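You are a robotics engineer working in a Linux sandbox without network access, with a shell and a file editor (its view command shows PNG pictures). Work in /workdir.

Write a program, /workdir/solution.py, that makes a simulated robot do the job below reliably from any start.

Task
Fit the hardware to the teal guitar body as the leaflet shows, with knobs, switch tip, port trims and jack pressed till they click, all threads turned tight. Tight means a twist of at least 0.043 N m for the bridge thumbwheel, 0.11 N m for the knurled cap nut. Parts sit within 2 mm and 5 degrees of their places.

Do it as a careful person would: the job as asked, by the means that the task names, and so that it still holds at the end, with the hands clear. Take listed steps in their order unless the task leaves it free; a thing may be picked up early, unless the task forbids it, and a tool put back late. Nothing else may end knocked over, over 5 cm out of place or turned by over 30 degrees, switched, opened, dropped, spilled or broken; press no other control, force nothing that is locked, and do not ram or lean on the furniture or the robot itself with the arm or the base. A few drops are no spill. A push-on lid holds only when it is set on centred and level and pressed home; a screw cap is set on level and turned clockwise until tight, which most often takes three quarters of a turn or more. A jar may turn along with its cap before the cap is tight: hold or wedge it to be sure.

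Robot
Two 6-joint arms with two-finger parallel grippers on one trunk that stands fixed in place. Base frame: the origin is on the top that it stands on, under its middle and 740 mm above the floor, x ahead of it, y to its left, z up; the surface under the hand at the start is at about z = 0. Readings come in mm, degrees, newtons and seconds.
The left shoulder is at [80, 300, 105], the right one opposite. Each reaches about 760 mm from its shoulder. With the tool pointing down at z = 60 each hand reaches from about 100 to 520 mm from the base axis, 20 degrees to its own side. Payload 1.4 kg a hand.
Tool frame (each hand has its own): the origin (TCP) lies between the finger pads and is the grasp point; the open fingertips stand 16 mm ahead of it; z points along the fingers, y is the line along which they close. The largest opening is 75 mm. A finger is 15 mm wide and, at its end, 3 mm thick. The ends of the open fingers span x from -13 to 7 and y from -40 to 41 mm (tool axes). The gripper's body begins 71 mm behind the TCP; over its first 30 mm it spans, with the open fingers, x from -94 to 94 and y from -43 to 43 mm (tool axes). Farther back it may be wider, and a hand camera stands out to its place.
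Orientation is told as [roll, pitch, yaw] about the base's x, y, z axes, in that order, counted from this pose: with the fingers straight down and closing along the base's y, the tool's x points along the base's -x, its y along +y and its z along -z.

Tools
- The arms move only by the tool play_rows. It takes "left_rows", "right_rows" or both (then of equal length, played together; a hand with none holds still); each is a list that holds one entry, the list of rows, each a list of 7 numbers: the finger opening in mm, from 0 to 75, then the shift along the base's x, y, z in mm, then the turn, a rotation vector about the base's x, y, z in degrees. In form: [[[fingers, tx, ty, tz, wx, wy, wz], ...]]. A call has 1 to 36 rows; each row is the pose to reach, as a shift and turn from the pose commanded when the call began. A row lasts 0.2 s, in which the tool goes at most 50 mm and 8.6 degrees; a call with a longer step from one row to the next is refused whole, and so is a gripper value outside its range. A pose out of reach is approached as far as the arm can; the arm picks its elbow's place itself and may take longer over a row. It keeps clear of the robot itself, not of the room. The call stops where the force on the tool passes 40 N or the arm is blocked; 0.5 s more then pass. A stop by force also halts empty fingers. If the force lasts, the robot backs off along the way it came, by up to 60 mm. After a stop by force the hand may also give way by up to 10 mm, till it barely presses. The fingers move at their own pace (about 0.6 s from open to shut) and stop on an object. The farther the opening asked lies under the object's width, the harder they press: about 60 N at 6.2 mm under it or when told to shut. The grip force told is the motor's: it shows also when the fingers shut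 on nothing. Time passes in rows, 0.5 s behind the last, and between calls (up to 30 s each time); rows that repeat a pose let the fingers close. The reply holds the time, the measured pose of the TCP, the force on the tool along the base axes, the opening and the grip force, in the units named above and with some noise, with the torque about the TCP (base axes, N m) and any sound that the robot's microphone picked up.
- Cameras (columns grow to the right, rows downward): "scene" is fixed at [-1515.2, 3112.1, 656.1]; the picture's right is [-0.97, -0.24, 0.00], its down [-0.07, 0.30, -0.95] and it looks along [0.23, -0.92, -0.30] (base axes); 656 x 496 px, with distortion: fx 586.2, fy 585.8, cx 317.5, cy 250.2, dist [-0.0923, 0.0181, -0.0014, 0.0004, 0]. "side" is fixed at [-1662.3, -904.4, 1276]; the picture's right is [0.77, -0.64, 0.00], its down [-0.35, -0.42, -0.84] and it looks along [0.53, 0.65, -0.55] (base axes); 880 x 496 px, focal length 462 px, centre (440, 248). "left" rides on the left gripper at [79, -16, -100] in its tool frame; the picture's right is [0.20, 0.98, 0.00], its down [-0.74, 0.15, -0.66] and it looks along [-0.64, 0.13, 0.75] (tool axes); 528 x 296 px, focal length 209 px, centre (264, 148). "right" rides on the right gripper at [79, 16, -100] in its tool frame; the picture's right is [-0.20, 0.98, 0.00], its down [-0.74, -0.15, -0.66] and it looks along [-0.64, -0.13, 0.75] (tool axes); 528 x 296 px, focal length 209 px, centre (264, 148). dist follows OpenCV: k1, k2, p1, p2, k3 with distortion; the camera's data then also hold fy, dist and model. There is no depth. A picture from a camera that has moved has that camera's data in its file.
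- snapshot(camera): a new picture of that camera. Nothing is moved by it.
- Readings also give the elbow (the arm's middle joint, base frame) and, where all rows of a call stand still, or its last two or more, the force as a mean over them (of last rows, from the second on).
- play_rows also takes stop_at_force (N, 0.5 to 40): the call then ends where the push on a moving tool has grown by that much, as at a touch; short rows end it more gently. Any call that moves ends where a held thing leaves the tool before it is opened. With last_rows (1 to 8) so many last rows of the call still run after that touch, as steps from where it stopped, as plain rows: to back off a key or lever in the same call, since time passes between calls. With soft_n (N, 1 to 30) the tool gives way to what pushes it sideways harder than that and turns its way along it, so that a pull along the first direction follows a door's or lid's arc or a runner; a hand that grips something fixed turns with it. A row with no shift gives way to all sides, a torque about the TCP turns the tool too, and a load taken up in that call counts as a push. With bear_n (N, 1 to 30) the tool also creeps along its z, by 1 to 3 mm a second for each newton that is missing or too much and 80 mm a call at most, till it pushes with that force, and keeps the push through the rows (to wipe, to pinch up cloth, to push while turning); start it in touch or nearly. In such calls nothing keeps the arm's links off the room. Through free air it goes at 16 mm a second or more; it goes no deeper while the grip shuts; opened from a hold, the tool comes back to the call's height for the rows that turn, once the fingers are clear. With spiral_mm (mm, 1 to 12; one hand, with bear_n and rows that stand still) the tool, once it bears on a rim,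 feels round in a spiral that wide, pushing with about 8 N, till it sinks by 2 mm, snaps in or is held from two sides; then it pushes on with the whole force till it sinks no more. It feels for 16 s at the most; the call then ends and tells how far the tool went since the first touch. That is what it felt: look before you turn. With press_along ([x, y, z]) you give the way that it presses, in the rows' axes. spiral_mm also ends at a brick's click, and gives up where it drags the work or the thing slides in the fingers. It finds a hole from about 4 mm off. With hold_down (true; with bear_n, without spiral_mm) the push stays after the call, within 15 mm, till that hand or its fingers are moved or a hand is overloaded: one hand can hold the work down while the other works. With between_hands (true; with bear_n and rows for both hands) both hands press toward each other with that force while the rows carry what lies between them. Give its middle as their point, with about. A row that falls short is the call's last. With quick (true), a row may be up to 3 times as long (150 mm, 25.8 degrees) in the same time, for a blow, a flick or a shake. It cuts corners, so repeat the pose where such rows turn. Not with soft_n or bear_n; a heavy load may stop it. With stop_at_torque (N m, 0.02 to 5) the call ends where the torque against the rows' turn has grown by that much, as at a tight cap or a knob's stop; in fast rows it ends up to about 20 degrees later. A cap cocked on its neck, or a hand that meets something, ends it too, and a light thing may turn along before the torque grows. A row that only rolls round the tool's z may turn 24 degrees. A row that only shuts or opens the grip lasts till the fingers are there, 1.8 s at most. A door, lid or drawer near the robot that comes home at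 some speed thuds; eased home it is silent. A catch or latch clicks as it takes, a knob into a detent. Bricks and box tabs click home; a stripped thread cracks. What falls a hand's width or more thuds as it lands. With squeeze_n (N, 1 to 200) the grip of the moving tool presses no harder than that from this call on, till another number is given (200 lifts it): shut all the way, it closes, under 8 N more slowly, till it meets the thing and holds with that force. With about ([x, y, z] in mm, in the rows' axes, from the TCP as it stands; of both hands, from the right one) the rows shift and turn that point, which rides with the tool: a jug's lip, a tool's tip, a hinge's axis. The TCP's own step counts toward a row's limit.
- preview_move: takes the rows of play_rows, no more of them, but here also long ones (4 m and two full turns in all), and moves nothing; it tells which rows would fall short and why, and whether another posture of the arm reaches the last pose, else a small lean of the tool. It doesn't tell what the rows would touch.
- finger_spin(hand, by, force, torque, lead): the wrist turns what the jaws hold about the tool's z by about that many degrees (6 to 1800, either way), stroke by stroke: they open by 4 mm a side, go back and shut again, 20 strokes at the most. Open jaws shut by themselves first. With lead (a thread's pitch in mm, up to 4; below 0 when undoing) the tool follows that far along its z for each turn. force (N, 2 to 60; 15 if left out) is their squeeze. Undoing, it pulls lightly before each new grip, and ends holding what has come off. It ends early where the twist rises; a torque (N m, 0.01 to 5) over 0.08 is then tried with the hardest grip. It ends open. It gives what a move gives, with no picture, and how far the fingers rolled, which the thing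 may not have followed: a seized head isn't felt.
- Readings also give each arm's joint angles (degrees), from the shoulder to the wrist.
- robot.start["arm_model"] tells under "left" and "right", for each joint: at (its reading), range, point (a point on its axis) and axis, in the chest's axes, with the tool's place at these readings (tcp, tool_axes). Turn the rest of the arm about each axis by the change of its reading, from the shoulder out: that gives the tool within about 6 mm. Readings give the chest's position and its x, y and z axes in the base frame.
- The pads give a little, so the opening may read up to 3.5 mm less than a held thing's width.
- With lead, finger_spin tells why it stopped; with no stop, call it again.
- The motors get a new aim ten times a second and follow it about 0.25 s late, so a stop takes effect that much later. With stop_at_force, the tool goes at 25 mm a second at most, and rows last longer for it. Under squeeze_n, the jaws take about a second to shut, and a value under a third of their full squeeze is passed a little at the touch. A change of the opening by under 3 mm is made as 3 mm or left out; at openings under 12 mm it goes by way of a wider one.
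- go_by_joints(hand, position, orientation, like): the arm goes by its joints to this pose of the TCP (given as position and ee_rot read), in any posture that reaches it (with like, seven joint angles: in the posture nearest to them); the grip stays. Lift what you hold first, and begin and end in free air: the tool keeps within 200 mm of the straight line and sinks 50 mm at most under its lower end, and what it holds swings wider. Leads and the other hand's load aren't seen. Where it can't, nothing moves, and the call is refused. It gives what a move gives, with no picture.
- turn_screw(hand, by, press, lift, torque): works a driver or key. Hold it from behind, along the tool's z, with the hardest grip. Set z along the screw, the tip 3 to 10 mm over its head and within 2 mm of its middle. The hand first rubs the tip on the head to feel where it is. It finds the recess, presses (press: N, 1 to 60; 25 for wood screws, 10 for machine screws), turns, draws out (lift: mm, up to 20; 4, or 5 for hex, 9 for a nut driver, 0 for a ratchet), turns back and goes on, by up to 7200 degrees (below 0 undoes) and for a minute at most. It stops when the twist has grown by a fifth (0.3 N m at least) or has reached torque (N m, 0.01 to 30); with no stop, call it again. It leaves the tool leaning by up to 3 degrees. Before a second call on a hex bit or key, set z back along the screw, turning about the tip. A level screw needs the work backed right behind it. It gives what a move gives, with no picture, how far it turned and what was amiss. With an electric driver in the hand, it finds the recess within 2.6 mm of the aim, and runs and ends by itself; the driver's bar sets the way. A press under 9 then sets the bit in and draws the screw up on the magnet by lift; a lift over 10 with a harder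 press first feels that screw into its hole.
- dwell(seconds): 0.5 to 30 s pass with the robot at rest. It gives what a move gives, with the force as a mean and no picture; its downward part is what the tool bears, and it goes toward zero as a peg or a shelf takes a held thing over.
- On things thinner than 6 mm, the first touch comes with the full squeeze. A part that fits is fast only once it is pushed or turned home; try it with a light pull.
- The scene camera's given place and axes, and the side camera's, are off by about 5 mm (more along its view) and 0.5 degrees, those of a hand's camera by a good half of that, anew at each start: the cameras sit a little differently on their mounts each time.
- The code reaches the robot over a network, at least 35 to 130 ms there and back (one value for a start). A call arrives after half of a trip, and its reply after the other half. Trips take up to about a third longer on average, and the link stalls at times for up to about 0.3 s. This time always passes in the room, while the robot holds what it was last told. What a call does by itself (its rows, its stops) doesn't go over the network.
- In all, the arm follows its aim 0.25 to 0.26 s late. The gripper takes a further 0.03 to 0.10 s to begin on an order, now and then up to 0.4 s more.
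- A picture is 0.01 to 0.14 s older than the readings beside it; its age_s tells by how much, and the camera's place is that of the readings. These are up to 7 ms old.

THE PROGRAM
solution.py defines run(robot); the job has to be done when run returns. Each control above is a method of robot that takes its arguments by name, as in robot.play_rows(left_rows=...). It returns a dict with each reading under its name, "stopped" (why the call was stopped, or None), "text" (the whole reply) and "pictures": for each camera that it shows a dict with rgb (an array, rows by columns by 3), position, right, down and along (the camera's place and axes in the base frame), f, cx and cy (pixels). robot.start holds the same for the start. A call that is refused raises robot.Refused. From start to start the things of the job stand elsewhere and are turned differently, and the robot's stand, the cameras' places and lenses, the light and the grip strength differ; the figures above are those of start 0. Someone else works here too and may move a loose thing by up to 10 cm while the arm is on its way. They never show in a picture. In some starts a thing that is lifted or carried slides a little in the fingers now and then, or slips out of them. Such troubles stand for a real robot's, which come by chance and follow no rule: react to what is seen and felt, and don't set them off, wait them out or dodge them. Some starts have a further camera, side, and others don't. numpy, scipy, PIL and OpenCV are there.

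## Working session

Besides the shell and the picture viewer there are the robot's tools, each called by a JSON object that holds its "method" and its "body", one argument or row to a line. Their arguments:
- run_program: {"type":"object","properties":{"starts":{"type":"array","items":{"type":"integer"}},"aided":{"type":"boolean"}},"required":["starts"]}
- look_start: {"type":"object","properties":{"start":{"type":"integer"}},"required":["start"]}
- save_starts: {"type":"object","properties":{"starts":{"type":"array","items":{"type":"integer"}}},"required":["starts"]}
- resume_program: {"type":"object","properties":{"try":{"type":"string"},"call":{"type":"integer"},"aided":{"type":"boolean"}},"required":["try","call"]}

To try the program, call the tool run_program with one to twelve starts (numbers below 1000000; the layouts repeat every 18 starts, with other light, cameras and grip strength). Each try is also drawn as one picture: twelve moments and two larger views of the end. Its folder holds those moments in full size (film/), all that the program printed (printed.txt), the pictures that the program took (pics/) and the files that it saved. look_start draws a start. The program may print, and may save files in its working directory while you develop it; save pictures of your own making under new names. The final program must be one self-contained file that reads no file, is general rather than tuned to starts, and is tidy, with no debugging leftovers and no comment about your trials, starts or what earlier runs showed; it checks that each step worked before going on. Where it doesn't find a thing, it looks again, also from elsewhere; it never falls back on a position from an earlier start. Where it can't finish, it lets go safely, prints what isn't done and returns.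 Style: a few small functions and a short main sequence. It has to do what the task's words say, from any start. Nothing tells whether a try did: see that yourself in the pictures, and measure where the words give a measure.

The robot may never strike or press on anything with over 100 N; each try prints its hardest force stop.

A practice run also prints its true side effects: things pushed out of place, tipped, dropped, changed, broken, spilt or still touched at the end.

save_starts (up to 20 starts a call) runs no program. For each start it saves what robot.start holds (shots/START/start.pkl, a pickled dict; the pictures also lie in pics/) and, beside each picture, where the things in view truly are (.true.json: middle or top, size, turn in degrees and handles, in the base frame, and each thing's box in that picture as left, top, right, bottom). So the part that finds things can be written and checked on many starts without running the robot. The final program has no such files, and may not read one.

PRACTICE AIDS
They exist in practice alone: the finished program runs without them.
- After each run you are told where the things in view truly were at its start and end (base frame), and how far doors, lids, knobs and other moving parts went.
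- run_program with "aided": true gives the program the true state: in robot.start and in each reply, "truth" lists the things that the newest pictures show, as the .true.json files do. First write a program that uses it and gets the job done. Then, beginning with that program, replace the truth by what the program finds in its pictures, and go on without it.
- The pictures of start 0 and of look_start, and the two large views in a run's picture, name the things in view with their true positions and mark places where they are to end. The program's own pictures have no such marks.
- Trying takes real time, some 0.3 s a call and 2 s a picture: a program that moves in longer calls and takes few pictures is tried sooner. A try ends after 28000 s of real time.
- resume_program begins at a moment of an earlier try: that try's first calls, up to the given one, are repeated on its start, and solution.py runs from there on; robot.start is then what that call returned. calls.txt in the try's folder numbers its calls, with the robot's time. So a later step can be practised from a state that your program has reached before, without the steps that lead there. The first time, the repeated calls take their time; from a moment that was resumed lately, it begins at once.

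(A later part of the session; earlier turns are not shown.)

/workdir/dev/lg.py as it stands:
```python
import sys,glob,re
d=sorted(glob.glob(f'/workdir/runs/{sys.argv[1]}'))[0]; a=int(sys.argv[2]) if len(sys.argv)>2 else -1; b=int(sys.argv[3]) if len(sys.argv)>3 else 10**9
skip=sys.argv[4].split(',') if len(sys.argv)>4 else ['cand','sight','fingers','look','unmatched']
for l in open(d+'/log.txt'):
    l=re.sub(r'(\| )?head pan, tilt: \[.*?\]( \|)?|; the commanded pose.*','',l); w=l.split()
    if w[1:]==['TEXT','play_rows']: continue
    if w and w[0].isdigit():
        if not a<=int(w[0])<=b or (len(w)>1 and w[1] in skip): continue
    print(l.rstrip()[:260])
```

```bash
cd /workdir; python3 dev/st.py 032 try probe; grep -n "PROBE cap nut\|Mishap\|HUNT\|PLAN cap" runs/032_start119/log.txt | cut -c1-200 | head -60
```

```text
black pickup     1 1 1 1 1 1 1 1 1 1 1 1
silver pickup    1 1 1 2 1 1 2 1 1 1 1 1
pickup ring      1 1 1 1 1 1 1 1 1 1 1 1 1 2 1 1 1 1 1 1 1 1 1 1
tailpiece        1 4(s115:356) 1 1 2 1 1 1 1 1 1 1 1
cap nut          1 1 2 1 1 1 1 1 1 1 1 18(s119:445) 18(s119:672) 18(s119:926) 18(s119:1156) 5(s119:1399) 18(s119:1537) 18(s119:1772) 18(s119:2003) 1 18(s119:2318) 18(s119:2524) 18(s119:2744) 18(s119:2952) 18(s119:3166) 18(s119:3384) 18(s119:3596) 18(s119:3814) 18(s119:4051) 18(s119:4275) 18(s119:4504) 18(s119:4725) 18(s119:4936) 18(s119:5155) 18(s119:5365) 1 1 1 1 1 1 1 2 1 1 1 1
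thumbwheel       1 1 1 1 1 1 1 1 1 1 1 1 1 1 1 1 1 1 1 1 1 1 1 1
bridge           1 1 1 1 1 1 1 1 1 1 1 1
control panel    1 1 1 1 3 1 1 1 1 1 1 1
switch tip       1 1 1 1 1 1 1 1 1 1 1
knob             1 2 2 1 1 1 1 1 1 1 1 1 1 1 2 1 1 1 2 1 1 2 1 1 1 2 1 1 1 1 1 1 1 1 1 1 1 1 2 1 2 1 3 2 2 3 1 1
jack             1 1 1 1 2 1 1 1 18(s122:1267) 18(s122:1487) 1 1 2
large port trim  1 1 1 1 1 1 1 1 1 1 1 1
small port trim  1 1 3 1 1 1 1 1 1 1 1 1 2 1 1 1 1 1 1 2 1 1 1 1
black pickup     -0.1 0.0 -0.1 0.1 -0.0 0.2 -0.6 -0.6 -0.0 0.0 0.0 -0.0
silver pickup    0.8 0.7 0.4 0.1 0.7 0.9 1.1 0.3 0.4 0.7 1.8 0.2 1.9
pickup ring      0.1 0.6 -0.1 0.5 0.2 0.7 -0.8 0.9 0.7 0.5 0.9 0.5 -0.1 2.0 0.7 0.1 1.0 -0.2 0.8 0.9 1.4 -0.6 0.1 0.3 0.6
tailpiece        0.3 -2.0 -1.4 0.0 1.6 0.8 -0.7 0.6 0.2 -1.7 0.3 0.0 -0.4
cap nut          -0.9 -1.3 -0.9 -0.9 -1.3 -0.9 -0.4 -0.4 -1.5 -0.9 3.2 -1.0 -0.1 -0.0 -1.2 -0.1 0.0 -3.8 2.4 -0.1 -1.6 -0.1 0.1 -5.0 -2.0 -0.1 0.0 -2.8 -0.2 -0.0 -4.3 3.2 -1.3 0.5 -5.2 -2.5 -0.2 0.1 -1.9 -0.2 -0.1 -1.1 -0.1 -0.1 -1.2 -0.1 -0.1 -1.2 -0.2 0.2 -1.5 -0.0 -0.0 -1.2 -0.1 -0.1 -1.3 -0.0 -0.1 -1.9 -0.1 -0.2 -2.5 -0.1 0.1 -1.4 -0.0 0.1 -1.6 -0.1 0.1 -1.1 0.0 0.1 -0.9 -0.2 -0.0 -1.0 -0.2 0.0 -0.4 -0.1 -1.0 -1.0 -1.6 -1.3 -0.2 -1.2 -2.1 -1.4 -1.8 -0.0
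thumbwheel       -0.2 0.1 0.2 -0.4 0.8 -1.3 -0.1 -1.3 0.8 -0.3 -0.0 0.1 -0.1 -0.5 1.1 -0.4 -1.1 -0.9 0.5 1.4 0.3 -0.6 -0.5 0.1
bridge           0.2 0.0 -0.0 0.4 1.1 0.1 0.3 0.3 -0.2 1.4 0.1 0.1
control panel    -0.9 -0.7 -0.9 -2.0 -0.9 -1.3 -1.7 -1.6 -1.6 -1.1 -1.8 -0.5 -1.5 -1.0
switch tip       -1.9 -1.4 -0.1 -0.6 0.2 1.1 1.3 0.1 -0.6 -0.1 -0.9
knob             0.3 -0.3 -0.5 -1.6 -0.2 0.6 0.8 -0.6 1.3 0.1 -0.2 -1.1 -1.8 -0.1 -0.9 -1.4 0.2 0.1 -0.2 -0.3 -0.8 -0.8 -0.6 -0.8 0.5 1.6 -0.2 -0.4 -0.1 -0.2 -0.8 -0.3 0.6 -0.0 1.1 -2.1 0.7 0.1 -1.2 -1.1 0.5 -0.6 -0.4 -1.1 -0.1 -0.5 0.4 -1.3
jack             1.8 1.0 2.9 2.4 3.5 1.2 1.1 1.5 -0.5 0.4 0.0 -1.2 0.2 0.1 -1.0 1.0 1.8
large port trim  -0.3 0.3 1.2 -0.2 1.3 0.2 -1.1 0.1 -0.6 0.1 0.2 -0.2
small port trim  -1.0 -0.6 0.1 -0.7 -0.0 -1.1 0.5 -0.0 0.5 -0.9 -1.9 -1.3 -0.6 -0.9 0.0 -0.7 -0.2 -0.2 0.3 1.4 0.5 -0.2 0.7 -0.8
502:273 PRINT Mishap: the right arm was stopped: stopped in row 5 (right hand): the held thing left the tool; the commanded pose is now the measured one.
566:279 HUNT tailpiece 2 0.84 [350.8 51.9 0.00] 0.00 0.00 False
621:320 PLAN cap nut right 23.6 True 10.0 10.0 [347.5 -705.0 19.9] 29 0.00 0.00
642:341 PROBE cap nut 3.25 [-0.11 -0.41 -0.91] [4.95 -0.15 12.0 -0.11 -0.32 -0.32] [0.50 -0.10 1.00]
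670:366 PRINT Mishap: the fingers did not close well on the cap nut.
685:373 PRINT Mishap: the fingers did not close well on the cap nut.
700:383 PRINT Mishap: the fingers did not close well on the cap nut.
800:394 HUNT cap nut 4 0.64 [397.7 -154.1 40.6] 8.56 0.00 True
801:394 PLAN cap nut right 14.0 False 8.56 0.00 [397.7 -154.1 40.6] 29 8.56 0.00
828:411 PLAN cap nut right 4.01 True 0.00 0.00 [311.2 -36.0 0.00] 29 0.00 0.00
855:434 PROBE cap nut -1.02 [-0.12 -0.54 -0.83] [4.33 0.34 7.78 -0.10 -0.18 -0.12] [0.30 0.20 4.90]
931:499 PROBE cap nut -0.10 [-0.12 -0.54 -0.84] [3.69 0.31 8.70 0.29 -0.04 -0.25] [2.10 -0.80 8.50]
1000:557 PROBE cap nut -0.02 [-0.12 -0.55 -0.83] [4.20 -0.21 8.78 -0.25 0.07 0.29] [4.20 -0.60 7.40]
1072:622 PRINT Mishap: the cap nut did not go in.
1085:632 PLAN cap nut right 6.30 True 0.00 0.00 [455.1 -71.2 0.00] 29 0.00 0.00
1116:660 PROBE cap nut -1.16 [-0.12 -0.55 -0.83] [3.52 0.36 7.64 -0.03 -0.02 0.08] [2.10 0.00 8.20]
1197:734 PROBE cap nut -0.05 [-0.12 -0.54 -0.83] [3.32 0.23 8.75 0.02 0.06 0.05] [3.00 0.40 8.60]
1273:800 PROBE cap nut 0.02 [-0.11 -0.55 -0.83] [4.06 -0.38 8.82 -0.05 -0.23 0.03] [2.50 -0.80 7.60]
1340:857 PRINT Mishap: the cap nut did not go in.
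1503:880 HUNT cap nut 8 0.58 [410.0 -160.1 38.0] 0.00 0.00 True
1504:880 PLAN cap nut right 10.0 False 0.00 0.00 [410.0 -160.1 38.0] 29 0.00 0.00
1523:896 PLAN cap nut right 3.93 True 0.00 0.00 [311.6 -34.6 0.00] 29 0.00 0.00
1550:916 PROBE cap nut -3.83 [-0.11 -0.54 -0.83] [7.61 0.84 4.97 0.31 -1.00 -0.34] [2.10 0.20 3.90]
1626:987 PROBE cap nut 2.37 [-0.11 -0.55 -0.83] [3.90 -0.22 11.2 0.03 -0.16 0.24] [1.40 -0.80 7.80]
1702:1057 PROBE cap nut -0.15 [-0.12 -0.55 -0.83] [2.80 -0.36 8.65 0.19 0.22 0.28] [2.70 0.50 7.60]
1770:1114 PRINT Mishap: the cap nut did not go in.
1782:1123 PLAN cap nut right 3.91 True 0.00 0.00 [311.3 -70.3 0.00] 29 0.00 0.00
1810:1145 PROBE cap nut -1.64 [-0.12 -0.54 -0.83] [4.54 -0.20 7.16 0.12 -0.05 0.02] [0.10 0.40 6.10]
1891:1221 PROBE cap nut -0.05 [-0.12 -0.54 -0.84] [3.66 0.26 8.75 0.39 0.13 -0.17] [2.10 0.70 7.90]
1973:1297 PROBE cap nut 0.08 [-0.12 -0.54 -0.83] [2.80 0.01 8.88 0.23 -0.07 0.06] [2.30 -0.50 5.90]
2041:1355 PRINT Mishap: the cap nut did not go in.
2053:1364 PLAN cap nut right 3.91 True 0.00 0.00 [313.5 -71.9 0.00] 29 0.00 0.00
2083:1389 PROBE cap nut -4.98 [-0.11 -0.54 -0.83] [8.56 0.83 3.82 0.31 -1.10 -0.10] [1.50 1.10 5.70]
2154:1455 PRINT Mishap: the fingers did not close well on the cap nut.
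2169:1463 PRINT Mishap: the fingers did not close well on the cap nut.
2184:1470 PRINT Mishap: the fingers did not close well on the cap nut.
2353:1489 HUNT cap nut 8 0.63 [396.4 -211.4 39.5] 8.41 0.00 True
2354:1489 PLAN cap nut right 13.9 False 8.41 0.00 [396.4 -211.4 39.5] 29 8.41 0.00
2378:1505 PLAN cap nut right 3.83 True 0.00 0.00 [311.8 -34.3 0.00] 29 0.00 0.00
2406:1529 PROBE cap nut -2.01 [-0.12 -0.54 -0.83] [4.62 0.32 6.79 0.26 0.24 -0.41] [2.20 -0.60 7.70]
2484:1599 PROBE cap nut -0.11 [-0.12 -0.54 -0.83] [3.77 -0.55 8.69 0.12 0.39 0.04] [1.70 -0.60 8.50]
2562:1671 PROBE cap nut 0.03 [-0.11 -0.54 -0.83] [3.72 0.84 8.83 0.13 -0.01 0.30] [1.70 0.80 8.30]
2626:1726 PRINT Mishap: the cap nut did not go in.
2640:1735 PLAN cap nut right 3.83 True 0.00 0.00 [312.1 -71.8 0.00] 29 0.00 0.00
2670:1761 PROBE cap nut -2.82 [-0.12 -0.55 -0.83] [4.34 0.17 5.98 0.09 0.05 0.03] [3.50 0.90 7.60]
2748:1831 PROBE cap nut -0.21 [-0.12 -0.55 -0.83] [3.41 -0.02 8.59 0.02 0.05 0.10] [-1.00 -1.50 5.70]
2815:1885 PROBE cap nut -0.04 [-0.12 -0.54 -0.83] [3.66 0.08 8.76 0.17 0.06 -0.13] [2.30 -0.40 9.00]
2876:1935 PRINT Mishap: the cap nut did not go in.
2888:1944 PLAN cap nut right 3.81 True 0.00 0.00 [311.6 -70.6 0.00] 29 0.00 0.00
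2900:1952 PRINT Mishap: the right arm was stopped: stopped in row 5 (right hand): the held thing left the tool; the commanded pose is now the measured one.
3101:1970 HUNT cap nut 8 0.50 [293.3 -79.8 -0.00] 0.00 0.00 False
3102:1970 PLAN cap nut right 3.87 True 0.00 0.00 [293.3 -79.8 -0.00] 29 0.00 0.00
3131:1992 PROBE cap nut -4.29 [-0.11 -0.54 -0.84] [7.19 0.93 4.51 0.16 -0.75 -0.23] [1.90 -0.60 8.80]
3193:2044 PROBE cap nut 3.24 [-0.11 -0.53 -0.84] [4.06 0.80 12.0 0.17 -0.37 0.14] [0.70 -0.10 4.70]
3215:2063 PROBE cap nut -1.27 [-0.12 -0.53 -0.84] [6.05 0.39 7.53 0.40 -0.39 -0.42] [-1.30 -0.80 5.20]
3282:2123 PROBE cap nut 0.46 [-0.12 -0.53 -0.84] [5.43 0.53 9.26 0.20 -0.08 -0.12] [-0.40 0.30 5.50]
3345:2181 PRINT Mishap: the cap nut did not go in.
3359:2190 PLAN cap nut right 3.82 True 0.00 0.00 [313.2 -71.5 0.00] 29 0.00 0.00
3385:2211 PROBE cap nut -5.17 [-0.11 -0.54 -0.83] [8.32 0.27 3.63 0.41 -0.92 -0.51] [2.30 -0.10 6.50]
3412:2235 PRINT Mishap: the fingers did not close well on the cap nut.
```

```bash
cd /workdir; cat dev/x1.py; cat dev/env.py; cat dev/wrap.py | head -80
```

```text
def trial(robot):
    cell = Cell(robot)
    cell.survey()
    checkpoint(cell, 'survey')
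    resumed(cell)


def resumed(cell):
    if not cell.fitted: gather(cell)
    for k, seat in enumerate(SEATS):
        if seat in cell.fitted or seat.host and seat.host not in cell.fitted: continue
        try:
            if not fit_part(cell, seat): print('unconfirmed', seat.kind.name)
        except Trouble as t:
            print('FAILED', t)
            for arm in cell.arms:
                if arm.load:
                    arm.lift(40); cell.park(arm); release(arm)
        checkpoint(cell, seat.kind.name)
    arm = cell.arms[0]
    for _ in range(2): cell.look_at(arm, near(cell.body.pose, 130))
    for arm in cell.arms: cell.park(arm)
"""offline environment: execs the sources with the dev wrapper"""
import sys,glob,pickle,os,time
sys.path.insert(0,'/workdir/dev')
for _f in sorted(glob.glob('/workdir/src/p*.py')): exec(compile(open(_f).read(),_f,'exec'))
RESUME_FILE,RESUME_CALL=None,0
exec(compile(open('/workdir/dev/wrap.py').read(),'/workdir/dev/wrap.py','exec'))
from util import mont
import builtins
np.set_printoptions(precision=2,suppress=True,linewidth=220)
KINDS={k.name:k for k in list(globals().values()) if isinstance(k,Kind)}
TXT=_TXT
def rundir(run): return sorted(glob.glob(f'/workdir/runs/{run}*' if '_' not in run else f'/workdir/runs/{run}'))[0]
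class Run:
    def __init__(s,run):
        s.dir=rundir(run); s.base,s.log,s.dumps=pickle.load(open(s.dir+'/log.pkl','rb'))
    def reply(s,call): return s.log[call-s.base][2]
    def picture(s,call,cam=None):
        r=s.reply(call); cam=cam or list(r['pictures'])[0]; p=dict(r['pictures'][cam])
        if not hasattr(s,'files'):
            fs=sorted(glob.glob(f'{s.dir}/pics/*_left.png')+glob.glob(f'{s.dir}/pics/*_right.png'),key=lambda f:int(os.path.basename(f).split('_')[0]))
            s.files=dict(zip([i+s.base for i,l in enumerate(s.log) if l[0]=='snapshot'][::-1],fs[::-1]))
        f=[s.files.get(call,f'{s.dir}/pics/000_{cam}.png')]
        p['rgb']=np.ascontiguousarray(cv2.imread(f[0])[:,:,::-1]); return p
    def dump(s,call): return [d for d in s.dumps if d['call']==call][-1]
    def view(s,d):
        v=View(s.picture(d['call']),d['camera']).behind([(hand_shape(d['gap']),d['tool'])],2); v.balance(np.array([4.75,0,0])); return v
    def model(s,d):
        m=[(KINDS[n].shape if lv is None else sunk(KINDS[n].shape,lv),T) for n,T,_,lv in sorted(d['things'],key=lambda t:t[0]=='guitar body' or -t[1][2,3]-KINDS[t[0]].height)]
        return ([(KINDS[d['load'][0]].shape,d['tool']@d['load'][1])] if d['load'] else [])+m
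    def cell(s,call=None):
        f=sorted(glob.glob(s.dir+'/ck*.pkl'))[-1] if call is None else f'{s.dir}/ck{call:04d}.pkl'
        return restore(f,None)
class Fake:
    """ideal kinematic robot; pictures from a given run's start"""
    class Refused(Exception): pass
    def __init__(s,start): s.start=start; s.r=dict(start)
    def play_rows(s,**k):
        for h in SHOULDERS:
            if h+'_rows' in k:
                T0=read_pose(s.r,h); last=T0; assert len(k[h+'_rows'][0])<=36
                for row in k[h+'_rows'][0]:
                    T=stepped(T0,np.array(row[1:])); d=step_to(last,T); last=T
                    assert norm(d[:3])<50 and norm(d[3:])<8.6,d
                s.r=dict(s.r); s.r[h+'_position']=T[:3,3]; s.r[h+'_ee_rot']=Rotation.from_matrix((T@inv(DOWN))[:3,:3]).as_euler('xyz',degrees=True); s.r[h+'_finger_gap']=row[0]
        s.r['stopped']=None; return s.r
    def snapshot(s,camera): return s.start
class Replay:
    class Refused(Exception): pass
    def __init__(s,R,at=None):
        s.R=R; s.i=R.base if at is None else at
        s.start=dict(R.reply(s.i)); s.start['pictures']={c:R.picture(s.i,c) for c in s.start['pictures'] if c in SHOULDERS}
        _STATE['base']=s.i; _LOG[:]=[None]
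    def __getattr__(s,name):
        def call(**k):
            s.i+=1; _LOG.append(None)
            if s.i-s.R.base>=len(s.R.log): raise EOFError
            n,kk,r=s.R.log[s.i-s.R.base]; assert n==name,(s.i,n,name)
            r=dict(r); r['pictures']={c:s.R.picture(s.i,c) for c in r['pictures']}; return r
        return call
def overlay(view,model,centre=None,half=40,size=300,scale=1,gamma=1):
    im=(255*(np.clip(view.rgb,0,255)/255)**gamma).astype(np.uint8)
    if centre is None: x0,y0,x1,y1=0,0,im.shape[1],im.shape[0]
    else:
        c=view.project(np.array(centre,float)); hp=max(int(half*view.f/max(view.depth(centre),30)),6); scale=size/(2*hp)
        x0,y0=int(c[0])-hp,int(c[1])-hp;x1,y1=x0+2*hp,y0+2*hp
    M=np.array([[scale,0,-(x0-0.5)*scale-0.5],[0,scale,-(y0-0.5)*scale-0.5]])
    out=cv2.warpAffine(im,M,(int(round((x1-x0)*scale)),int(round((y1-y0)*scale))),flags=cv2.INTER_CUBIC)
    if model:
        P,px,N,t=view.edges(model,spacing=max(5/scale,0.8))
        for (u,v),tt in zip(px,t): cv2.circle(out,(int((u-x0)*scale*8-4),int((v-y0)*scale*8-4)),5,[(255,0,255),(255,0,0),(0,255,0),(0,128,255),(255,255,0),(0,255,255)][tt],-1,cv2.LINE_AA,3)
    return out
SHORT={'open black pickup':'black pickup','covered silver pickup':'silver pickup','pickup ring':'pickup ring','gold bridge':'bridge','silver tailpiece':'tailpiece','control panel':'control panel','black knob':'knob','bridge thumbwheel':'thumbwheel','knurled cap nut':'cap nut','amber switch tip':'switch tip','jack socket':'jack','large port trim':'large port trim','small port trim':'small port trim','teal guitar body':'guitar body','peg board':'peg board'}
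def truth_of(R,upto=10**9):
    out=[]
    for i,(n,k,r) in enumerate(R.log[:upto]):
        for t in r.get('truth') or []:
            if t['name'] in SHORT and 'centre' in t and not any(u['k']==SHORT[t['name']] and norm(np.subtract(u['centre'],t['centre']))<6 for u in out): out.append(dict(t,k=SHORT[t['name']]))
    return out
def reprocess(R,upto=10**9,each=None):
    rp=Replay(R); cell=Cell(rp); TXT.clear()
    for i,(n,k,r) in enumerate(R.log[:upto]):
        if n=='play_rows':
            for a in cell.arms:
                if a.name+'_rows' in k:
                    T0=a.reading
                    for row in k[a.name+'_rows'][0][:-2]: a.went_by(solve_joints(inv(a.gauge.shoulder)@stepped(T0,np.array(row[1:]))))
                    a.take(r)
        if n=='snapshot':
            a=[a for a in cell.arms if a.name==k['camera']][0]; rp.i=i-1; _LOG[:]=[None]*i
            v,seen=cell.look(a)
            if each: each(i,cell,a,v)
    return cell
def compare(cell,truth):
    P=[];Q=[];out=[]
    def mid(t): return carry(t.pose,(8,-10.5,0) if t.kind is BODY else (0,0,t.kind.height/2))[:2]
    for t in cell.scene.things:
        c=[u for u in truth if u['k']==t.kind.name and norm(mid(t)-u['centre'][:2])<45]
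        if c: u=min(c,key=lambda u:norm(mid(t)-u['centre'][:2])); P.append(mid(t));Q.append(u['centre'][:2]);out.append(u)
        else: print('   FALSE',t.kind.name,mid(t))
    print('   missing',[(u['k'],u['centre'][:2]) for u in truth if not any(u is o for o in out)])
    P,Q=np.array(P),np.array(Q); A=cv2.estimateAffinePartial2D(P,Q,method=cv2.LMEDS)[0]; s=np.hypot(A[0,0],A[0,1]); e=norm(P@A[:,:2].T+A[:,2]-Q)
    print('   found',len(P),'of',len(truth),'shift',(Q-P).mean(0),'scale %.4f yaw %.2f'%(s,np.degrees(np.arctan2(A[1,0],A[0,0]))),'err med %.1f max %.1f'%(np.median(e),e.max()),out[e.argmax()]['k'])
__all__=[k for k in globals() if not k.startswith("__")]
def replay_from(run,ck,hook=None):
    """restores a checkpoint and replays the logged replies through resumed()-like code"""
    R=Run(run); rp=Replay(R,ck); cell=restore(f'{R.dir}/ck{ck:04d}.pkl',rp); _STATE['base']=ck; _LOG[:]=[None]
    return R,rp,cell
__all__=[k for k in globals() if not k.startswith("__")]


# ======== development wrapper
import pickle as _pk, time as _time, os as _os, traceback as _tb, zlib as _zl
_LOG, _TXT, _DUMPS, _T0 = [], [], [], _time.time()
_STATE = dict(base=0, resume=RESUME_FILE)


def _fmt(v):
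    if isinstance(v, np.ndarray): return '[' + ' '.join(_fmt(x) for x in v) + ']'
    if isinstance(v, (float, np.floating)): return '%.2f' % v if abs(v) < 10 else '%.1f' % v
    if isinstance(v, (tuple, list)): return '(' + ' '.join(_fmt(x) for x in v) + ')'
    return str(v)


def note(*a):
    _TXT.append('%d %s' % (_STATE['base'] + len(_LOG) - 1, ' '.join(map(_fmt, a))))


def dump(cell, arm, view, **more):
    things = [(t.kind.name, t.pose, t.rest is not None, None if t.shape is None else min(p.points[:, 2].min() for p in t.shape)) for t in cell.scene.things]
    _DUMPS.append(dict(call=_STATE['base'] + len(_LOG) - 1, arm=arm.name, camera=view.camera, tool=arm.tool, gap=arm.gap, things=things, joints=arm.joints,
                       load=arm.load and (arm.load.kind.name, arm.load.hold), **more))


class _Pick(_pk.Pickler):
    def persistent_id(self, o):
        if isinstance(o, _Robot) or o is _STATE.get('robot'): return ('robot',)
        if isinstance(o, Kind): return ('kind', o.name)
        if isinstance(o, Seat): return ('seat', SEATS.index(o))
        if isinstance(o, Rest): return ('rest', RESTS.index(o))
        if isinstance(o, type) and o.__name__ in _OWN: return ('class', o.__name__)
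        if isinstance(o, dict) and o is _STATE.get('outlooks'): return ('outlooks',)


class _Unpick(_pk.Unpickler):
    def persistent_load(self, p):
        if p[0] == 'robot': return _STATE['robot']
        if p[0] == 'kind': return next(k for k in globals().values() if isinstance(k, Kind) and k.name == p[1])
        if p[0] == 'seat': return SEATS[p[1]]
        if p[0] == 'rest': return RESTS[p[1]]
        if p[0] == 'class': return globals()[p[1]]


_OWN = [k for k, v in list(globals().items()) if isinstance(v, type) and v.__module__ == Trouble.__module__]


def checkpoint(cell, name=''):
    n = _STATE['base'] + len(_LOG) - 1
    _STATE['outlooks'] = cell.outlooks
    note('CHECKPOINT', name, 'real %.0f' % (_time.time() - _T0), 'cpu %.0f' % _time.process_time())
    with open('ck%04d.pkl' % n, 'wb') as f: _Pick(f).dump(cell)


def restore(path, robot):
    _STATE['robot'] = robot
    import io
    cell = _Unpick(io.BytesIO(path) if isinstance(path, bytes) else open(path, 'rb')).load()
    if robot is not None:
        robot.start = dict(robot.start, pictures={n: dict(rgb=np.zeros((296, 528, 3), np.uint8), f=209, cx=264, cy=148) for n in SHOULDERS})
        cell.outlooks = {a: outlooks(a) for a in cell.arms}
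    return cell


class _Robot:
    def __init__(self, robot):
        self._robot, self.start, self.Refused = robot, robot.start, robot.Refused
        self._keep('start', {}, robot.start)

    def _keep(self, name, k, r):
        r = dict(r); r['pictures'] = {c: {a: b for a, b in p.items() if a != 'rgb'} for c, p in r.get('pictures', {}).items()}
        _LOG.append((name, k, r))
        extra = [l for l in r.get('text', '').split('\n') if name != 'start' and name != 'snapshot' and not l.startswith(('time', 'left_', 'right_', 'chest', 'head pan')) and 'joints allow' not in l]
        if extra: note('TEXT', name, ' | '.join(extra)[:400])

    def __getattr__(self, name):
        def call(**k):
            r = getattr(self._robot, name)(**k)
            self._keep(name, k, r)
            return r
```

```bash
cd /workdir; python3 dev/lg.py 032_start119 320 470 | cut -c1-190 | head -170; cat dev/ov.py
```

```text
320 focus 0.69 1060 [0.27 0.03 0.46 0.03 -0.06 -0.07]
320 INSPECT tailpiece 0.79 201 1.48 [-0.27 0.02 1.16 -1.07 -0.21 0.10]
320 locate tailpiece 0.78 200 [0.07 0.00 0.00 -0.00 -0.00 0.03]
320 CHECKPOINT tailpiece real 736 cpu 40
320 PLAN cap nut right 23.6 True 10.0 10.0 [347.5 -705.0 19.9] 29 0.00 0.00
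324 focus 0.68 624 [-0.41 -1.03 -0.28 -0.04 -0.02 -0.15]
326 at grasp [0.49 -0.27 -0.72 -0.05 -0.14 -0.10]
327 gripped 14.6 16 [-1.20 2.90 0.20]
332 load False 0.93 40 [-0.74 0.02 -0.01 -0.01 -0.07 -0.00]
332 focus 0.72 552 [0.28 -0.19 0.08 0.01 -0.04 -0.01]
335 load False 0.96 41 [-0.05 0.04 -0.00 -0.01 -0.05 -0.01]
335 focus 0.70 516 [0.31 -0.98 0.01 0.02 -0.13 -0.02]
335 line [-0.01 -0.87 0.39 0.10 -0.03 -0.16]
338 load False 0.88 39 [0.04 -0.07 -0.01 -0.00 -0.04 -0.00]
338 focus 0.70 521 [0.14 -0.04 -0.05 0.03 -0.00 -0.03]
338 line [0.10 0.26 1.20 0.05 0.14 0.30]
339 push 3.30 left 9.51 lag 2.01 [1.70 0.70 0.10]
340 push 1.50 left 8.94 lag 2.94 [0.50 -0.10 1.00]
341 load False 0.91 39 [0.02 -0.06 -0.01 0.00 -0.03 -0.00]
341 focus 0.64 517 [-0.10 -0.06 -0.29 0.03 0.08 -0.02]
341 PROBE cap nut 3.25 [-0.11 -0.41 -0.91] [4.95 -0.15 12.0 -0.11 -0.32 -0.32] [0.50 -0.10 1.00]
345 load True 0.92 40 [-0.00 0.00 -0.00 -0.00 -0.00 -0.00]
345 focus 0.75 514 [-0.33 1.19 0.52 -0.07 -0.08 0.17]
345 line [0.24 0.63 0.50 -0.04 -0.14 -0.08]
348 load True 0.89 40 [-0.00 -0.00 -0.00 -0.00 -0.00 0.00]
348 focus 0.76 512 [-0.20 0.22 0.13 0.04 -0.05 0.10]
348 line [-0.90 0.39 -0.48 -0.11 -0.08 -0.06]
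350 push 3.30 left 12.2 lag 0.11 [-0.30 -0.30 0.70]
351 push 3.19 left 9.04 lag 0.14 [-1.10 -0.50 1.70]
352 push 3.16 left 6.43 lag 0.69 [-1.00 -0.60 4.40]
353 push 2.61 left 6.01 lag 2.88 [-0.60 -1.30 7.50]
354 load True 0.98 40 [-0.00 0.00 -0.00 -0.00 -0.00 -0.00]
354 focus 0.68 511 [-0.07 0.19 -1.04 -0.01 0.14 0.00]
354 TRY cap nut 0 [0.00 0.00] [-1.03 0.97 4.05 0.41 0.25 0.03] 8.93 [-0.60 -1.30 7.50]
358 RANGE right 12.0 200 7.00
363 focus 0.50 650 [0.44 -0.53 -0.69 -0.09 -0.08 -0.07]
366 gripped 0.00 16 [-1.20 -1.10 -0.40]
366 PRINT Mishap: the fingers did not close well on the cap nut.
367 RANGE right 12.0 200 7.00
371 focus 0.51 675 [0.11 -0.32 -0.69 -0.08 -0.05 -0.11]
373 gripped 0.00 16 [-1.10 -0.40 -0.50]
373 PRINT Mishap: the fingers did not close well on the cap nut.
374 RANGE right 12.0 200 7.00
378 focus 0.52 685 [0.46 -0.72 -0.57 -0.10 -0.07 -0.27]
383 gripped 0.00 16 [0.00 -0.30 0.20]
383 PRINT Mishap: the fingers did not close well on the cap nut.
386 judged cap nut 0.00 1 [424.5 -97.4 -0.00] 0.00 (0.28) 0.09
386 judged cap nut 0.00 1 [426.7 -98.6 0.00] 0.00 (0.25) 0.08
386 judged cap nut 0.00 0.88 [398.9 -150.3 37.1] 9.92 (0.29) 0.09
386 judged cap nut 0.00 0.88 [425.6 -95.9 -0.89] 10.9 (0.31) 0.09
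386 judged cap nut 0.00 1 [425.5 -94.5 -0.00] 0.00 (0.27) 0.09
386 judged cap nut 0.00 0.88 [399.1 -150.0 36.6] 9.53 (0.30) 0.09
386 judged cap nut 0.00 0.88 [398.6 -150.9 37.7] 10.1 (0.29) 0.09
386 judged cap nut 0.00 0.88 [426.1 -94.8 -1.82] 10.4 (0.30) 0.09
388 judged cap nut 0.00 1 [424.5 -97.4 -0.00] 0.00 (0.01 0.28) 0.10
388 judged cap nut 0.00 1 [425.5 -94.5 -0.00] 0.00 (0.00 0.27) 0.09
388 judged cap nut 0.00 0.88 [425.6 -95.9 -0.89] 10.9 (0.00 0.31) 0.09
388 judged cap nut 0.00 0.88 [399.5 -151.1 37.3] 12.4 (0.27 0.54) 0.24
388 judged cap nut 0.00 0.88 [426.1 -94.8 -1.82] 10.4 (0.00 0.30) 0.09
388 judged cap nut 0.00 0.88 [398.3 -152.7 38.8] 9.24 (0.28 0.67) 0.28
388 judged cap nut 0.00 1 [398.3 -153.2 38.0] 0.00 (0.25 0.63) 0.30
388 judged cap nut 0.00 1 [398.2 -153.2 38.0] 0.00 (0.26 0.62) 0.29
388 judged cap nut 0.00 1 [398.2 -153.2 38.0] 0.00 (0.25 0.62) 0.29
388 judged cap nut 0.00 0.88 [397.9 -152.9 35.8] 13.9 (0.24 0.68) 0.27
388 judged cap nut 0.00 0.88 [397.9 -153.0 35.9] 14.0 (0.24 0.68) 0.27
388 judged cap nut 0.00 0.88 [398.0 -152.9 35.7] 13.8 (0.24 0.67) 0.27
388 judged cap nut 0.00 1.10 [395.1 -187.0 44.5] 0.42 (0.00 0.00) 0.00
390 judged cap nut 0.00 1 [397.8 -152.1 38.0] 0.00 (0.24 0.50 0.64) 0.46
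390 judged cap nut 0.00 1 [397.8 -152.1 38.0] 0.00 (0.24 0.49 0.62) 0.45
390 judged cap nut 0.00 1 [397.8 -152.0 38.0] 0.00 (0.24 0.47 0.62) 0.44
390 judged cap nut 0.00 0.88 [397.5 -152.8 39.9] 9.69 (0.27 0.58 0.65) 0.44
390 judged cap nut 0.00 0.88 [397.6 -151.7 36.6] 13.1 (0.26 0.51 0.67) 0.42
390 judged cap nut 0.00 0.88 [397.5 -151.8 36.7] 13.1 (0.27 0.52 0.65) 0.42
390 judged cap nut 0.00 0.88 [397.4 -153.1 40.3] 10.1 (0.28 0.60 0.69) 0.46
390 judged cap nut 0.00 0.88 [397.4 -152.9 40.2] 10.3 (0.28 0.57 0.64) 0.44
390 judged cap nut 0.00 0.88 [397.3 -153.1 40.3] 9.92 (0.27 0.57 0.67) 0.44
390 judged cap nut 0.00 1 [397.8 -152.1 38.0] 0.00 (0.24 0.49 0.62) 0.45
390 judged cap nut 0.00 1 [397.8 -152.1 38.0] 0.00 (0.24 0.48 0.64) 0.45
390 judged cap nut 0.00 1 [397.8 -152.1 38.0] 0.00 (0.23 0.47 0.61) 0.44
390 judged cap nut 0.00 1 [416.5 -112.5 -0.00] 0.00 (0.00 0.10 0.42) 0.17
390 judged cap nut 0.00 1 [416.8 -112.4 -0.00] 0.00 (0.00 0.12 0.41) 0.17
392 judged cap nut 0.00 0.88 [397.5 -154.2 40.2] 11.2 (0.29 0.50 0.58 0.69) 0.52
392 judged cap nut 0.00 1 [397.6 -153.0 38.0] 0.00 (0.22 0.41 0.49 0.64) 0.51
392 judged cap nut 0.00 1 [397.6 -153.0 38.0] 0.00 (0.24 0.41 0.49 0.62) 0.51
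392 judged cap nut 0.00 1 [397.6 -153.0 38.0] 0.00 (0.24 0.41 0.48 0.64) 0.51
392 judged cap nut 0.00 1 [397.6 -153.0 38.0] 0.00 (0.24 0.42 0.50 0.62) 0.51
392 judged cap nut 0.00 0.88 [397.5 -154.2 40.3] 11.1 (0.29 0.51 0.58 0.69) 0.52
392 judged cap nut 0.00 0.88 [397.7 -153.2 39.3] 10.9 (0.28 0.52 0.57 0.69) 0.52
392 judged cap nut 0.00 0.88 [397.7 -153.3 39.4] 10.9 (0.29 0.51 0.59 0.67) 0.52
392 judged cap nut 0.00 0.88 [397.7 -153.1 39.3] 10.9 (0.30 0.50 0.59 0.68) 0.52
392 judged cap nut 0.00 1 [397.5 -153.0 38.0] 0.00 (0.25 0.42 0.47 0.62) 0.50
392 judged cap nut 0.00 1 [397.6 -153.0 38.0] 0.00 (0.24 0.42 0.49 0.62) 0.51
392 judged cap nut 0.00 0.88 [406.9 -99.1 0.64] 9.23 (0.00 0.00 0.00 0.45) 0.13
392 judged cap nut 0.00 1 [397.6 -153.0 38.0] 0.00 (0.23 0.41 0.50 0.63) 0.51
392 judged cap nut 0.00 0.88 [406.6 -99.3 0.99] 10.4 (0.00 0.00 0.00 0.45) 0.13
394 judged cap nut 0.00 0.88 [397.8 -154.0 40.5] 8.72 (0.28 0.50 0.57 0.68 0.89) 0.63
394 judged cap nut 0.00 0.88 [397.7 -154.4 41.1] 8.70 (0.29 0.49 0.54 0.70 0.87) 0.62
394 judged cap nut 0.00 0.88 [397.8 -154.0 40.5] 8.61 (0.28 0.49 0.56 0.69 0.91) 0.64
394 judged cap nut 0.00 0.88 [397.7 -154.3 41.0] 8.72 (0.28 0.49 0.57 0.68 0.89) 0.63
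394 judged cap nut 0.00 0.88 [397.7 -154.1 40.6] 8.56 (0.29 0.48 0.56 0.71 0.90) 0.64
394 judged cap nut 0.00 1 [397.8 -153.3 38.0] 0.00 (0.23 0.41 0.49 0.62 0.73) 0.61
394 judged cap nut 0.00 0.88 [397.6 -154.8 41.7] 8.83 (0.27 0.47 0.54 0.70 0.88) 0.62
394 judged cap nut 0.00 0.88 [397.6 -154.7 41.5] 8.80 (0.27 0.50 0.55 0.69 0.89) 0.62
394 judged cap nut 0.00 0.88 [397.6 -154.8 41.7] 8.80 (0.27 0.48 0.52 0.69 0.87) 0.61
394 judged cap nut 0.00 1 [397.8 -153.3 38.0] 0.00 (0.24 0.41 0.50 0.63 0.73) 0.62
394 judged cap nut 0.00 1 [397.8 -153.3 38.0] 0.00 (0.23 0.41 0.50 0.62 0.72) 0.61
394 judged cap nut 0.00 1 [397.8 -153.3 38.0] 0.00 (0.23 0.41 0.51 0.61 0.73) 0.62
394 judged cap nut 0.00 1.10 [395.2 -188.1 40.7] 0.26 (0.00 0.00 0.00 0.00 0.01) 0.00
394 HUNT cap nut 4 0.64 [397.7 -154.1 40.6] 8.56 0.00 True
394 PLAN cap nut right 14.0 False 8.56 0.00 [397.7 -154.1 40.6] 29 8.56 0.00
398 focus 0.64 87 [-0.81 0.32 -0.01 0.00 -0.00 -0.03]
400 at grasp [0.15 -0.91 -0.19 -0.03 -0.14 0.05]
401 gripped 14.2 16 [3.50 0.90 0.60]
404 load False 0.52 42 [-1.33 -0.09 -0.00 0.01 -0.02 0.00]
406 push 3.30 left 11.2 lag 0.50 [0.10 -0.90 -0.50]
407 push 2.80 left 9.50 lag 1.60 [3.00 0.70 4.40]
408 push 1.70 left 9.21 lag 3.02 [2.60 1.80 6.60]
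410 put down [312.0 -36.0 1.00] 0.00 [1.60 1.10 0.10]
411 PLAN cap nut right 4.01 True 0.00 0.00 [311.2 -36.0 0.00] 29 0.00 0.00
415 focus 0.67 86 [0.31 -0.02 -0.01 -0.00 -0.00 0.03]
418 at grasp [-0.24 -0.68 0.39 -0.16 0.04 -0.21]
419 gripped 14.2 16 [-1.30 -0.50 0.30]
423 load False 0.68 44 [0.24 -0.22 0.01 0.02 -0.03 -0.01]
423 focus 0.73 611 [0.45 0.23 0.30 -0.02 -0.09 -0.11]
426 load False 0.66 47 [-0.35 0.27 0.01 -0.00 -0.01 0.00]
426 focus 0.65 600 [0.15 -0.21 -0.60 -0.01 0.09 -0.08]
426 line [0.70 0.15 -0.26 -0.11 -0.07 -0.01]
428 load False 0.72 46 [0.00 0.05 0.01 0.01 -0.01 -0.01]
428 focus 0.64 599 [0.12 0.44 0.09 -0.07 -0.02 0.08]
428 line [0.09 0.49 -0.02 0.20 0.11 0.06]
430 push 3.30 left 9.13 lag 0.51 [1.60 -0.60 0.10]
431 push 2.79 left 6.52 lag 0.69 [0.70 -0.50 0.80]
432 push 2.61 left 4.42 lag 1.20 [1.00 0.10 3.80]
433 push 2.10 left 4.32 lag 3.20 [0.30 0.20 4.90]
434 load False 0.67 43 [0.45 -0.46 -0.00 0.04 -0.01 -0.00]
434 focus 0.67 581 [-0.38 -0.05 -0.66 -0.02 0.03 0.06]
434 PROBE cap nut -1.02 [-0.12 -0.54 -0.83] [4.33 0.34 7.78 -0.10 -0.18 -0.12] [0.30 0.20 4.90]
438 load True 0.53 44 [0.00 -0.00 0.00 0.00 -0.00 -0.00]
438 focus 0.67 593 [0.19 -0.71 0.92 0.01 -0.11 -0.24]
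438 line [0.82 -0.17 0.54 0.05 -0.41 0.00]
441 load True 0.60 44 [0.00 0.00 0.00 -0.00 -0.00 -0.00]
441 focus 0.66 596 [0.25 0.89 0.40 0.02 -0.00 0.16]
441 line [0.26 0.09 -0.40 -0.14 0.38 0.05]
442 push 3.30 left 13.0 lag 1.09 [1.00 0.10 1.40]
443 push 2.21 left 10.8 lag 1.17 [0.40 1.10 2.30]
444 push 2.13 left 10.4 lag 2.91 [1.60 -0.20 7.90]
445 load True 0.68 44 [-0.00 -0.00 0.00 -0.00 -0.00 -0.00]
445 focus 0.66 583 [-0.71 -0.35 -1.10 -0.07 0.05 0.06]
445 TRY cap nut 0 [0.00 0.00] [0.54 0.21 8.54 0.31 -0.42 -0.18] 8.75 [1.60 -0.20 7.90]
448 load True 0.55 44 [0.00 -0.00 0.00 -0.00 -0.00 0.00]
448 focus 0.66 595 [0.21 0.39 0.64 0.02 0.06 -0.01]
448 line [-0.11 0.20 0.50 -0.13 0.19 0.13]
449 push 3.30 left 11.2 lag 0.28 [0.30 -0.20 0.40]
450 push 3.02 left 10.8 lag 2.88 [2.40 -0.20 7.30]
451 load True 0.70 44 [-0.00 0.00 -0.00 -0.00 -0.00 -0.00]
451 focus 0.67 593 [-0.40 -0.09 -0.87 -0.01 -0.02 -0.00]
451 TRY cap nut 1 [-0.32 -0.35] [-0.16 -0.41 8.68 0.23 -0.36 -0.12] 8.75 [2.40 -0.20 7.30]
454 load True 0.57 44 [0.00 -0.00 0.00 -0.00 -0.00 -0.00]
454 focus 0.67 589 [0.26 -0.03 0.57 -0.00 -0.05 0.06]
454 line [0.13 0.28 0.88 -0.22 0.01 0.14]
455 push 3.30 left 11.8 lag 1.19 [1.60 0.30 3.10]
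456 push 2.11 left 11.4 lag 2.89 [0.80 -0.60 6.90]
457 load True 0.61 44 [0.00 -0.00 0.00 0.00 -0.00 -0.00]
457 focus 0.67 592 [0.13 -0.24 -0.32 -0.00 0.06 -0.06]
457 TRY cap nut 2 [-0.43 0.25] [-1.83 -0.01 8.68 0.22 -0.08 -0.07] 8.75 [0.80 -0.60 6.90]
460 load True 0.62 44 [0.00 -0.00 0.00 -0.00 -0.00 -0.00]
460 focus 0.67 603 [0.19 0.32 0.18 0.01 -0.05 -0.06]
460 line [0.04 0.75 0.26 0.26 0.24 -0.19]
463 load True 0.58 44 [0.00 -0.00 0.00 -0.00 -0.00 -0.00]
463 focus 0.66 595 [-0.24 -0.04 0.31 0.05 -0.06 0.04]
"""ov.py run:call:half ... : raw and overlaid crops about the held part"""
import sys; sys.path.insert(0,'/workdir/dev')
from env import *
ims=[]; runs={}
for a in sys.argv[1:]:
    r,c,half=a.split(':'); R=runs.setdefault(r,None) or Run(r); runs[r]=R
    d=[d for d in R.dumps if d['call']<=int(c)][-1]; v=R.view(d); m=R.model(d)
    centre=(d['tool']@d['load'][1])[:3,3] if d['load'] else carry(d['tool'],(0,0,30))
    for mm in (None,m):
        im=overlay(v,mm,centre,float(half),390,gamma=0.75); im=cv2.resize(im,(390,390)); cv2.putText(im,f"{r[-3:]} {d['call']}",(4,20),0,0.6,(255,0,255),2); ims.append(im)
ims+=[ims[0]*0]*(-len(ims)%4)
cv2.imwrite('/workdir/tmp/v.png',np.vstack([np.hstack(ims[k:k+4]) for k in range(0,len(ims),4)])[:,:,::-1])
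```

```bash
cd /workdir; python3 dev/ov.py 032_start119:324:22 032_start119:335:22 032_start119:398:22 032_start119:415:22 032_start119:426:22 032_start119:445:22; cat > dev/t76.py <<'E'
import sys,glob,re
import numpy as np
rows=[]
for d in sorted(glob.glob('/workdir/runs/032_start*')+glob.glob('/workdir/runs/029_start*')):
    L=open(d+'/log.txt').read().split('\n'); seq=[]
    for l in L:
        m=re.match(r'(\d+) push (\S+) left (\S+) lag (\S+) \[(.*)\]',l)
        if m:
            c=int(m[1])
            if seq and c!=seq[-1][0]+1: seq=[]
            seq.append((c,float(m[2]),float(m[3]),float(m[4]),float(m[5].split()[2])))
        m=re.match(r'(\d+) PROBE ([a-z ]+) (\S+)',l)
        if m and seq and (d[-3:]!='119' or int(m[1])<450):
            rows.append((d[-3:],int(m[1]),m[2],float(m[3]),seq))
rows.sort(key=lambda r:r[4][-1][4])
for r in rows[:45]: print(r[0],r[1],'%-16s'%r[2],'err %5.1f'%r[3],' '.join('%.1f/%.1f/%.1fN'%(s[1],s[3],s[4]) for s in r[4]))
print(len(rows)); print(np.percentile([r[4][-1][4] for r in rows],[1,5,10,25,50,75,95]))
print('large errors')
for r in rows:
    if r[3]>1.7: print(r[0],r[1],'%-16s'%r[2],'err %5.1f'%r[3],' '.join('%.1f/%.1f/%.1fN'%(s[1],s[3],s[4]) for s in r[4]))
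E
python3 dev/t76.py
```

```text
113 1429 switch tip       err  -6.2 3.3/-1.0/2.1N 4.3/-0.4/0.1N 3.7/-0.5/-1.3N
110 107 black pickup     err   1.5 3.3/0.7/-0.9N 2.6/2.0/-0.6N 1.5/2.7/-1.1N
110 1546 small port trim  err  -1.9 3.3/1.4/0.2N 1.9/1.4/-1.4N 1.9/1.3/1.3N 2.0/2.8/0.1N
106 145 silver pickup    err   0.7 3.3/1.3/-0.3N 2.0/2.1/-0.2N 1.5/2.9/0.2N
111 354 cap nut          err  -1.7 3.3/1.6/1.5N 1.7/1.0/0.2N 2.3/1.9/0.7N 1.5/2.4/0.0N 1.5/2.8/0.3N
113 1353 switch tip       err   0.7 3.3/0.0/0.9N 3.3/2.2/0.9N 1.5/2.9/0.7N
109 1229 jack             err  -6.1 3.3/-0.0/0.5N 3.3/0.7/0.4N 2.6/1.9/1.7N 1.5/1.3/1.2N 2.0/2.2/1.2N 1.5/2.0/1.0N
119 341 cap nut          err   3.2 3.3/2.0/0.1N 1.5/2.9/1.0N
104 949 thumbwheel       err  -0.8 3.3/0.5/1.2N 2.8/0.1/0.5N 3.2/2.3/3.8N 1.5/3.6/1.3N
113 1826 jack             err   1.9 3.3/0.8/0.9N 2.5/1.5/1.4N 1.8/3.3/1.3N
125 1507 small port trim  err   0.7 3.3/1.8/0.7N 1.5/2.1/1.3N 1.5/1.9/1.4N 1.5/2.8/1.3N
103 1560 small port trim  err  -1.1 3.3/1.3/-0.2N 2.0/1.9/0.2N 1.5/2.0/0.6N 1.5/2.3/0.6N 1.5/2.9/1.6N
107 154 silver pickup    err   0.4 3.3/-0.8/-3.0N 4.1/2.0/3.0N 1.5/3.4/1.7N
102 290 silver pickup    err  -0.0 3.3/1.7/-2.1N 1.6/1.9/-1.2N 1.5/1.5/-1.1N 1.8/2.6/0.4N 1.5/3.7/1.9N
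109 1312 jack             err   0.2 3.3/0.7/-0.2N 2.6/1.3/1.1N 2.0/2.6/1.9N 1.5/3.8/1.9N
118 1331 small port trim  err   0.5 3.3/1.6/-0.1N 1.7/1.5/0.2N 1.8/1.5/0.8N 1.8/2.8/2.0N
111 1147 jack             err   2.0 3.3/0.5/-1.2N 2.8/2.0/5.3N 1.5/3.6/2.2N
122 1180 knob             err  -2.1 3.3/0.3/0.8N 3.0/0.8/1.2N 2.5/0.4/1.2N 2.9/2.9/2.2N
113 2033 jack             err   1.5 3.3/-0.2/1.4N 3.5/2.0/3.3N 1.5/3.3/2.3N
122 1000 switch tip       err  -0.6 3.3/1.3/0.1N 2.0/0.4/-0.4N 2.9/1.6/3.4N 1.7/3.1/2.3N
122 1692 jack             err  -1.0 3.3/0.9/1.2N 2.4/0.2/0.4N 3.0/2.2/1.7N 1.5/3.5/2.3N
102 481 silver pickup    err   1.4 3.3/2.1/-1.3N 1.5/1.3/-0.1N 2.0/2.3/3.0N 1.5/3.4/2.4N
122 1607 jack             err   0.1 3.3/1.0/0.6N 2.3/0.3/0.6N 3.0/3.1/2.5N
108 1242 jack             err   4.7 3.3/1.9/3.1N 1.5/3.4/2.6N
117 753 thumbwheel       err  -1.3 3.3/0.4/-0.3N 2.9/0.6/0.7N 2.8/2.1/3.9N 1.5/3.4/2.6N
122 1321 jack             err   0.4 3.3/-0.2/0.6N 3.5/0.4/0.9N 2.9/2.9/2.6N
105 1793 jack             err   1.6 3.3/0.4/1.4N 2.9/1.4/1.6N 1.9/3.1/2.7N
109 1270 jack             err  -1.5 3.3/1.2/1.0N 2.1/0.8/-0.6N 2.5/1.1/1.8N 2.2/2.4/1.2N 1.5/3.6/2.7N
125 1372 jack             err   1.8 3.3/0.5/0.6N 2.8/1.1/2.4N 2.2/3.4/2.8N
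102 459 silver pickup    err   1.4 3.3/1.3/-0.1N 2.0/2.2/2.6N 1.5/3.0/2.9N
108 938 control panel    err  -0.7 3.3/1.2/0.4N 2.1/0.9/-0.2N 2.4/1.5/1.6N 1.8/3.0/2.9N
114 1123 jack             err   1.8 3.3/1.2/0.9N 2.1/1.0/0.2N 2.3/3.0/2.9N
109 1158 jack             err   0.8 3.3/0.6/1.3N 2.7/1.6/2.2N 1.8/2.8/3.0N
111 140 silver pickup    err  -0.2 3.3/0.9/-0.7N 2.4/1.3/-0.8N 2.0/1.9/3.6N 1.5/3.4/3.0N
108 893 bridge           err   0.1 3.3/0.6/-0.3N 2.7/0.7/1.5N 2.6/2.9/3.1N
102 1346 bridge           err   1.1 3.3/0.7/-0.3N 2.6/1.8/4.4N 1.5/3.0/3.2N
113 2103 jack             err   0.1 3.3/1.3/0.4N 2.0/1.2/1.0N 2.1/1.7/2.3N 1.6/3.0/3.2N
121 1207 jack             err   1.5 3.3/-0.0/0.8N 3.3/1.9/2.7N 1.5/3.0/3.2N
104 1349 jack             err   1.3 3.3/0.1/0.6N 3.2/1.4/2.4N 1.9/3.2/3.3N
122 128 black pickup     err  -0.0 3.3/1.1/-0.8N 2.2/2.0/-0.5N 1.5/1.1/-0.4N 2.2/3.0/3.3N
102 871 cap nut          err   0.1 3.3/0.9/0.8N 2.4/1.2/-0.6N 2.1/2.0/1.2N 1.5/3.2/3.4N
110 904 bridge           err   0.6 3.3/1.1/0.1N 2.2/1.5/-1.1N 1.8/1.9/0.9N 1.5/2.3/2.6N 1.5/3.4/3.4N
113 1891 jack             err   0.1 3.3/1.1/1.2N 2.2/0.6/0.1N 2.7/2.4/2.4N 1.5/3.8/3.4N
118 1200 jack             err   3.5 3.3/1.1/2.1N 2.1/2.9/3.4N
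121 461 cap nut          err  -1.0 3.3/1.2/0.7N 2.1/1.7/0.5N 1.6/1.2/0.8N 2.1/3.0/3.4N
524
[ 0.769  2.7    3.63   5.2    7.5    9.9   13.5  ]
large errors
119 341 cap nut          err   3.2 3.3/2.0/0.1N 1.5/2.9/1.0N
113 1826 jack             err   1.9 3.3/0.8/0.9N 2.5/1.5/1.4N 1.8/3.3/1.3N
111 1147 jack             err   2.0 3.3/0.5/-1.2N 2.8/2.0/5.3N 1.5/3.6/2.2N
108 1242 jack             err   4.7 3.3/1.9/3.1N 1.5/3.4/2.6N
125 1372 jack             err   1.8 3.3/0.5/0.6N 2.8/1.1/2.4N 2.2/3.4/2.8N
114 1123 jack             err   1.8 3.3/1.2/0.9N 2.1/1.0/0.2N 2.3/3.0/2.9N
118 1200 jack             err   3.5 3.3/1.1/2.1N 2.1/2.9/3.4N
113 1765 jack             err   2.7 3.3/0.3/1.4N 3.0/3.0/3.7N
117 1203 jack             err   2.4 3.3/-0.1/1.2N 3.4/2.2/2.6N 1.5/3.6/3.7N
116 1217 jack             err   2.9 3.3/0.6/0.3N 2.7/2.9/3.9N
105 1571 jack             err   2.5 3.3/-0.3/1.4N 3.6/2.9/4.1N
107 179 silver pickup    err   1.9 3.3/1.2/-1.7N 2.1/0.9/-1.0N 2.4/2.7/4.2N
107 1545 jack             err   2.1 3.3/-0.3/-0.5N 3.6/2.5/1.5N 1.5/3.8/4.2N
113 2187 jack             err   1.8 3.3/-0.0/0.1N 3.3/2.1/3.6N 1.5/3.4/4.4N
103 1098 jack             err   2.1 3.3/0.4/0.3N 2.9/2.0/2.4N 1.5/3.4/4.5N
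113 691 thumbwheel       err   3.8 3.3/1.2/3.9N 2.1/3.0/4.6N
112 1361 jack             err   1.8 3.3/-0.4/1.1N 3.7/2.3/4.2N 1.5/3.3/5.1N
123 155 silver pickup    err   1.8 3.3/0.2/-1.0N 3.1/1.5/4.4N 1.8/3.0/5.1N
125 241 silver pickup    err   1.9 3.3/-1.0/-3.7N 4.3/2.3/5.6N 1.5/3.6/5.9N
102 691 silver pickup    err   3.5 3.3/1.6/3.9N 1.7/2.6/5.4N 1.5/2.9/6.7N
105 160 silver pickup    err   1.9 3.3/0.7/-0.7N 2.6/1.8/0.8N 1.5/2.6/7.5N 1.5/3.9/9.3N
113 188 silver pickup    err   2.8 3.3/0.5/-0.5N 2.8/2.3/8.0N 1.5/3.1/10.6N
120 268 pickup ring      err   2.0 3.3/0.8/0.3N 2.5/1.8/5.8N 1.5/2.1/6.1N 1.5/2.2/7.3N 1.5/2.3/8.3N 1.5/3.5/12.3N
```

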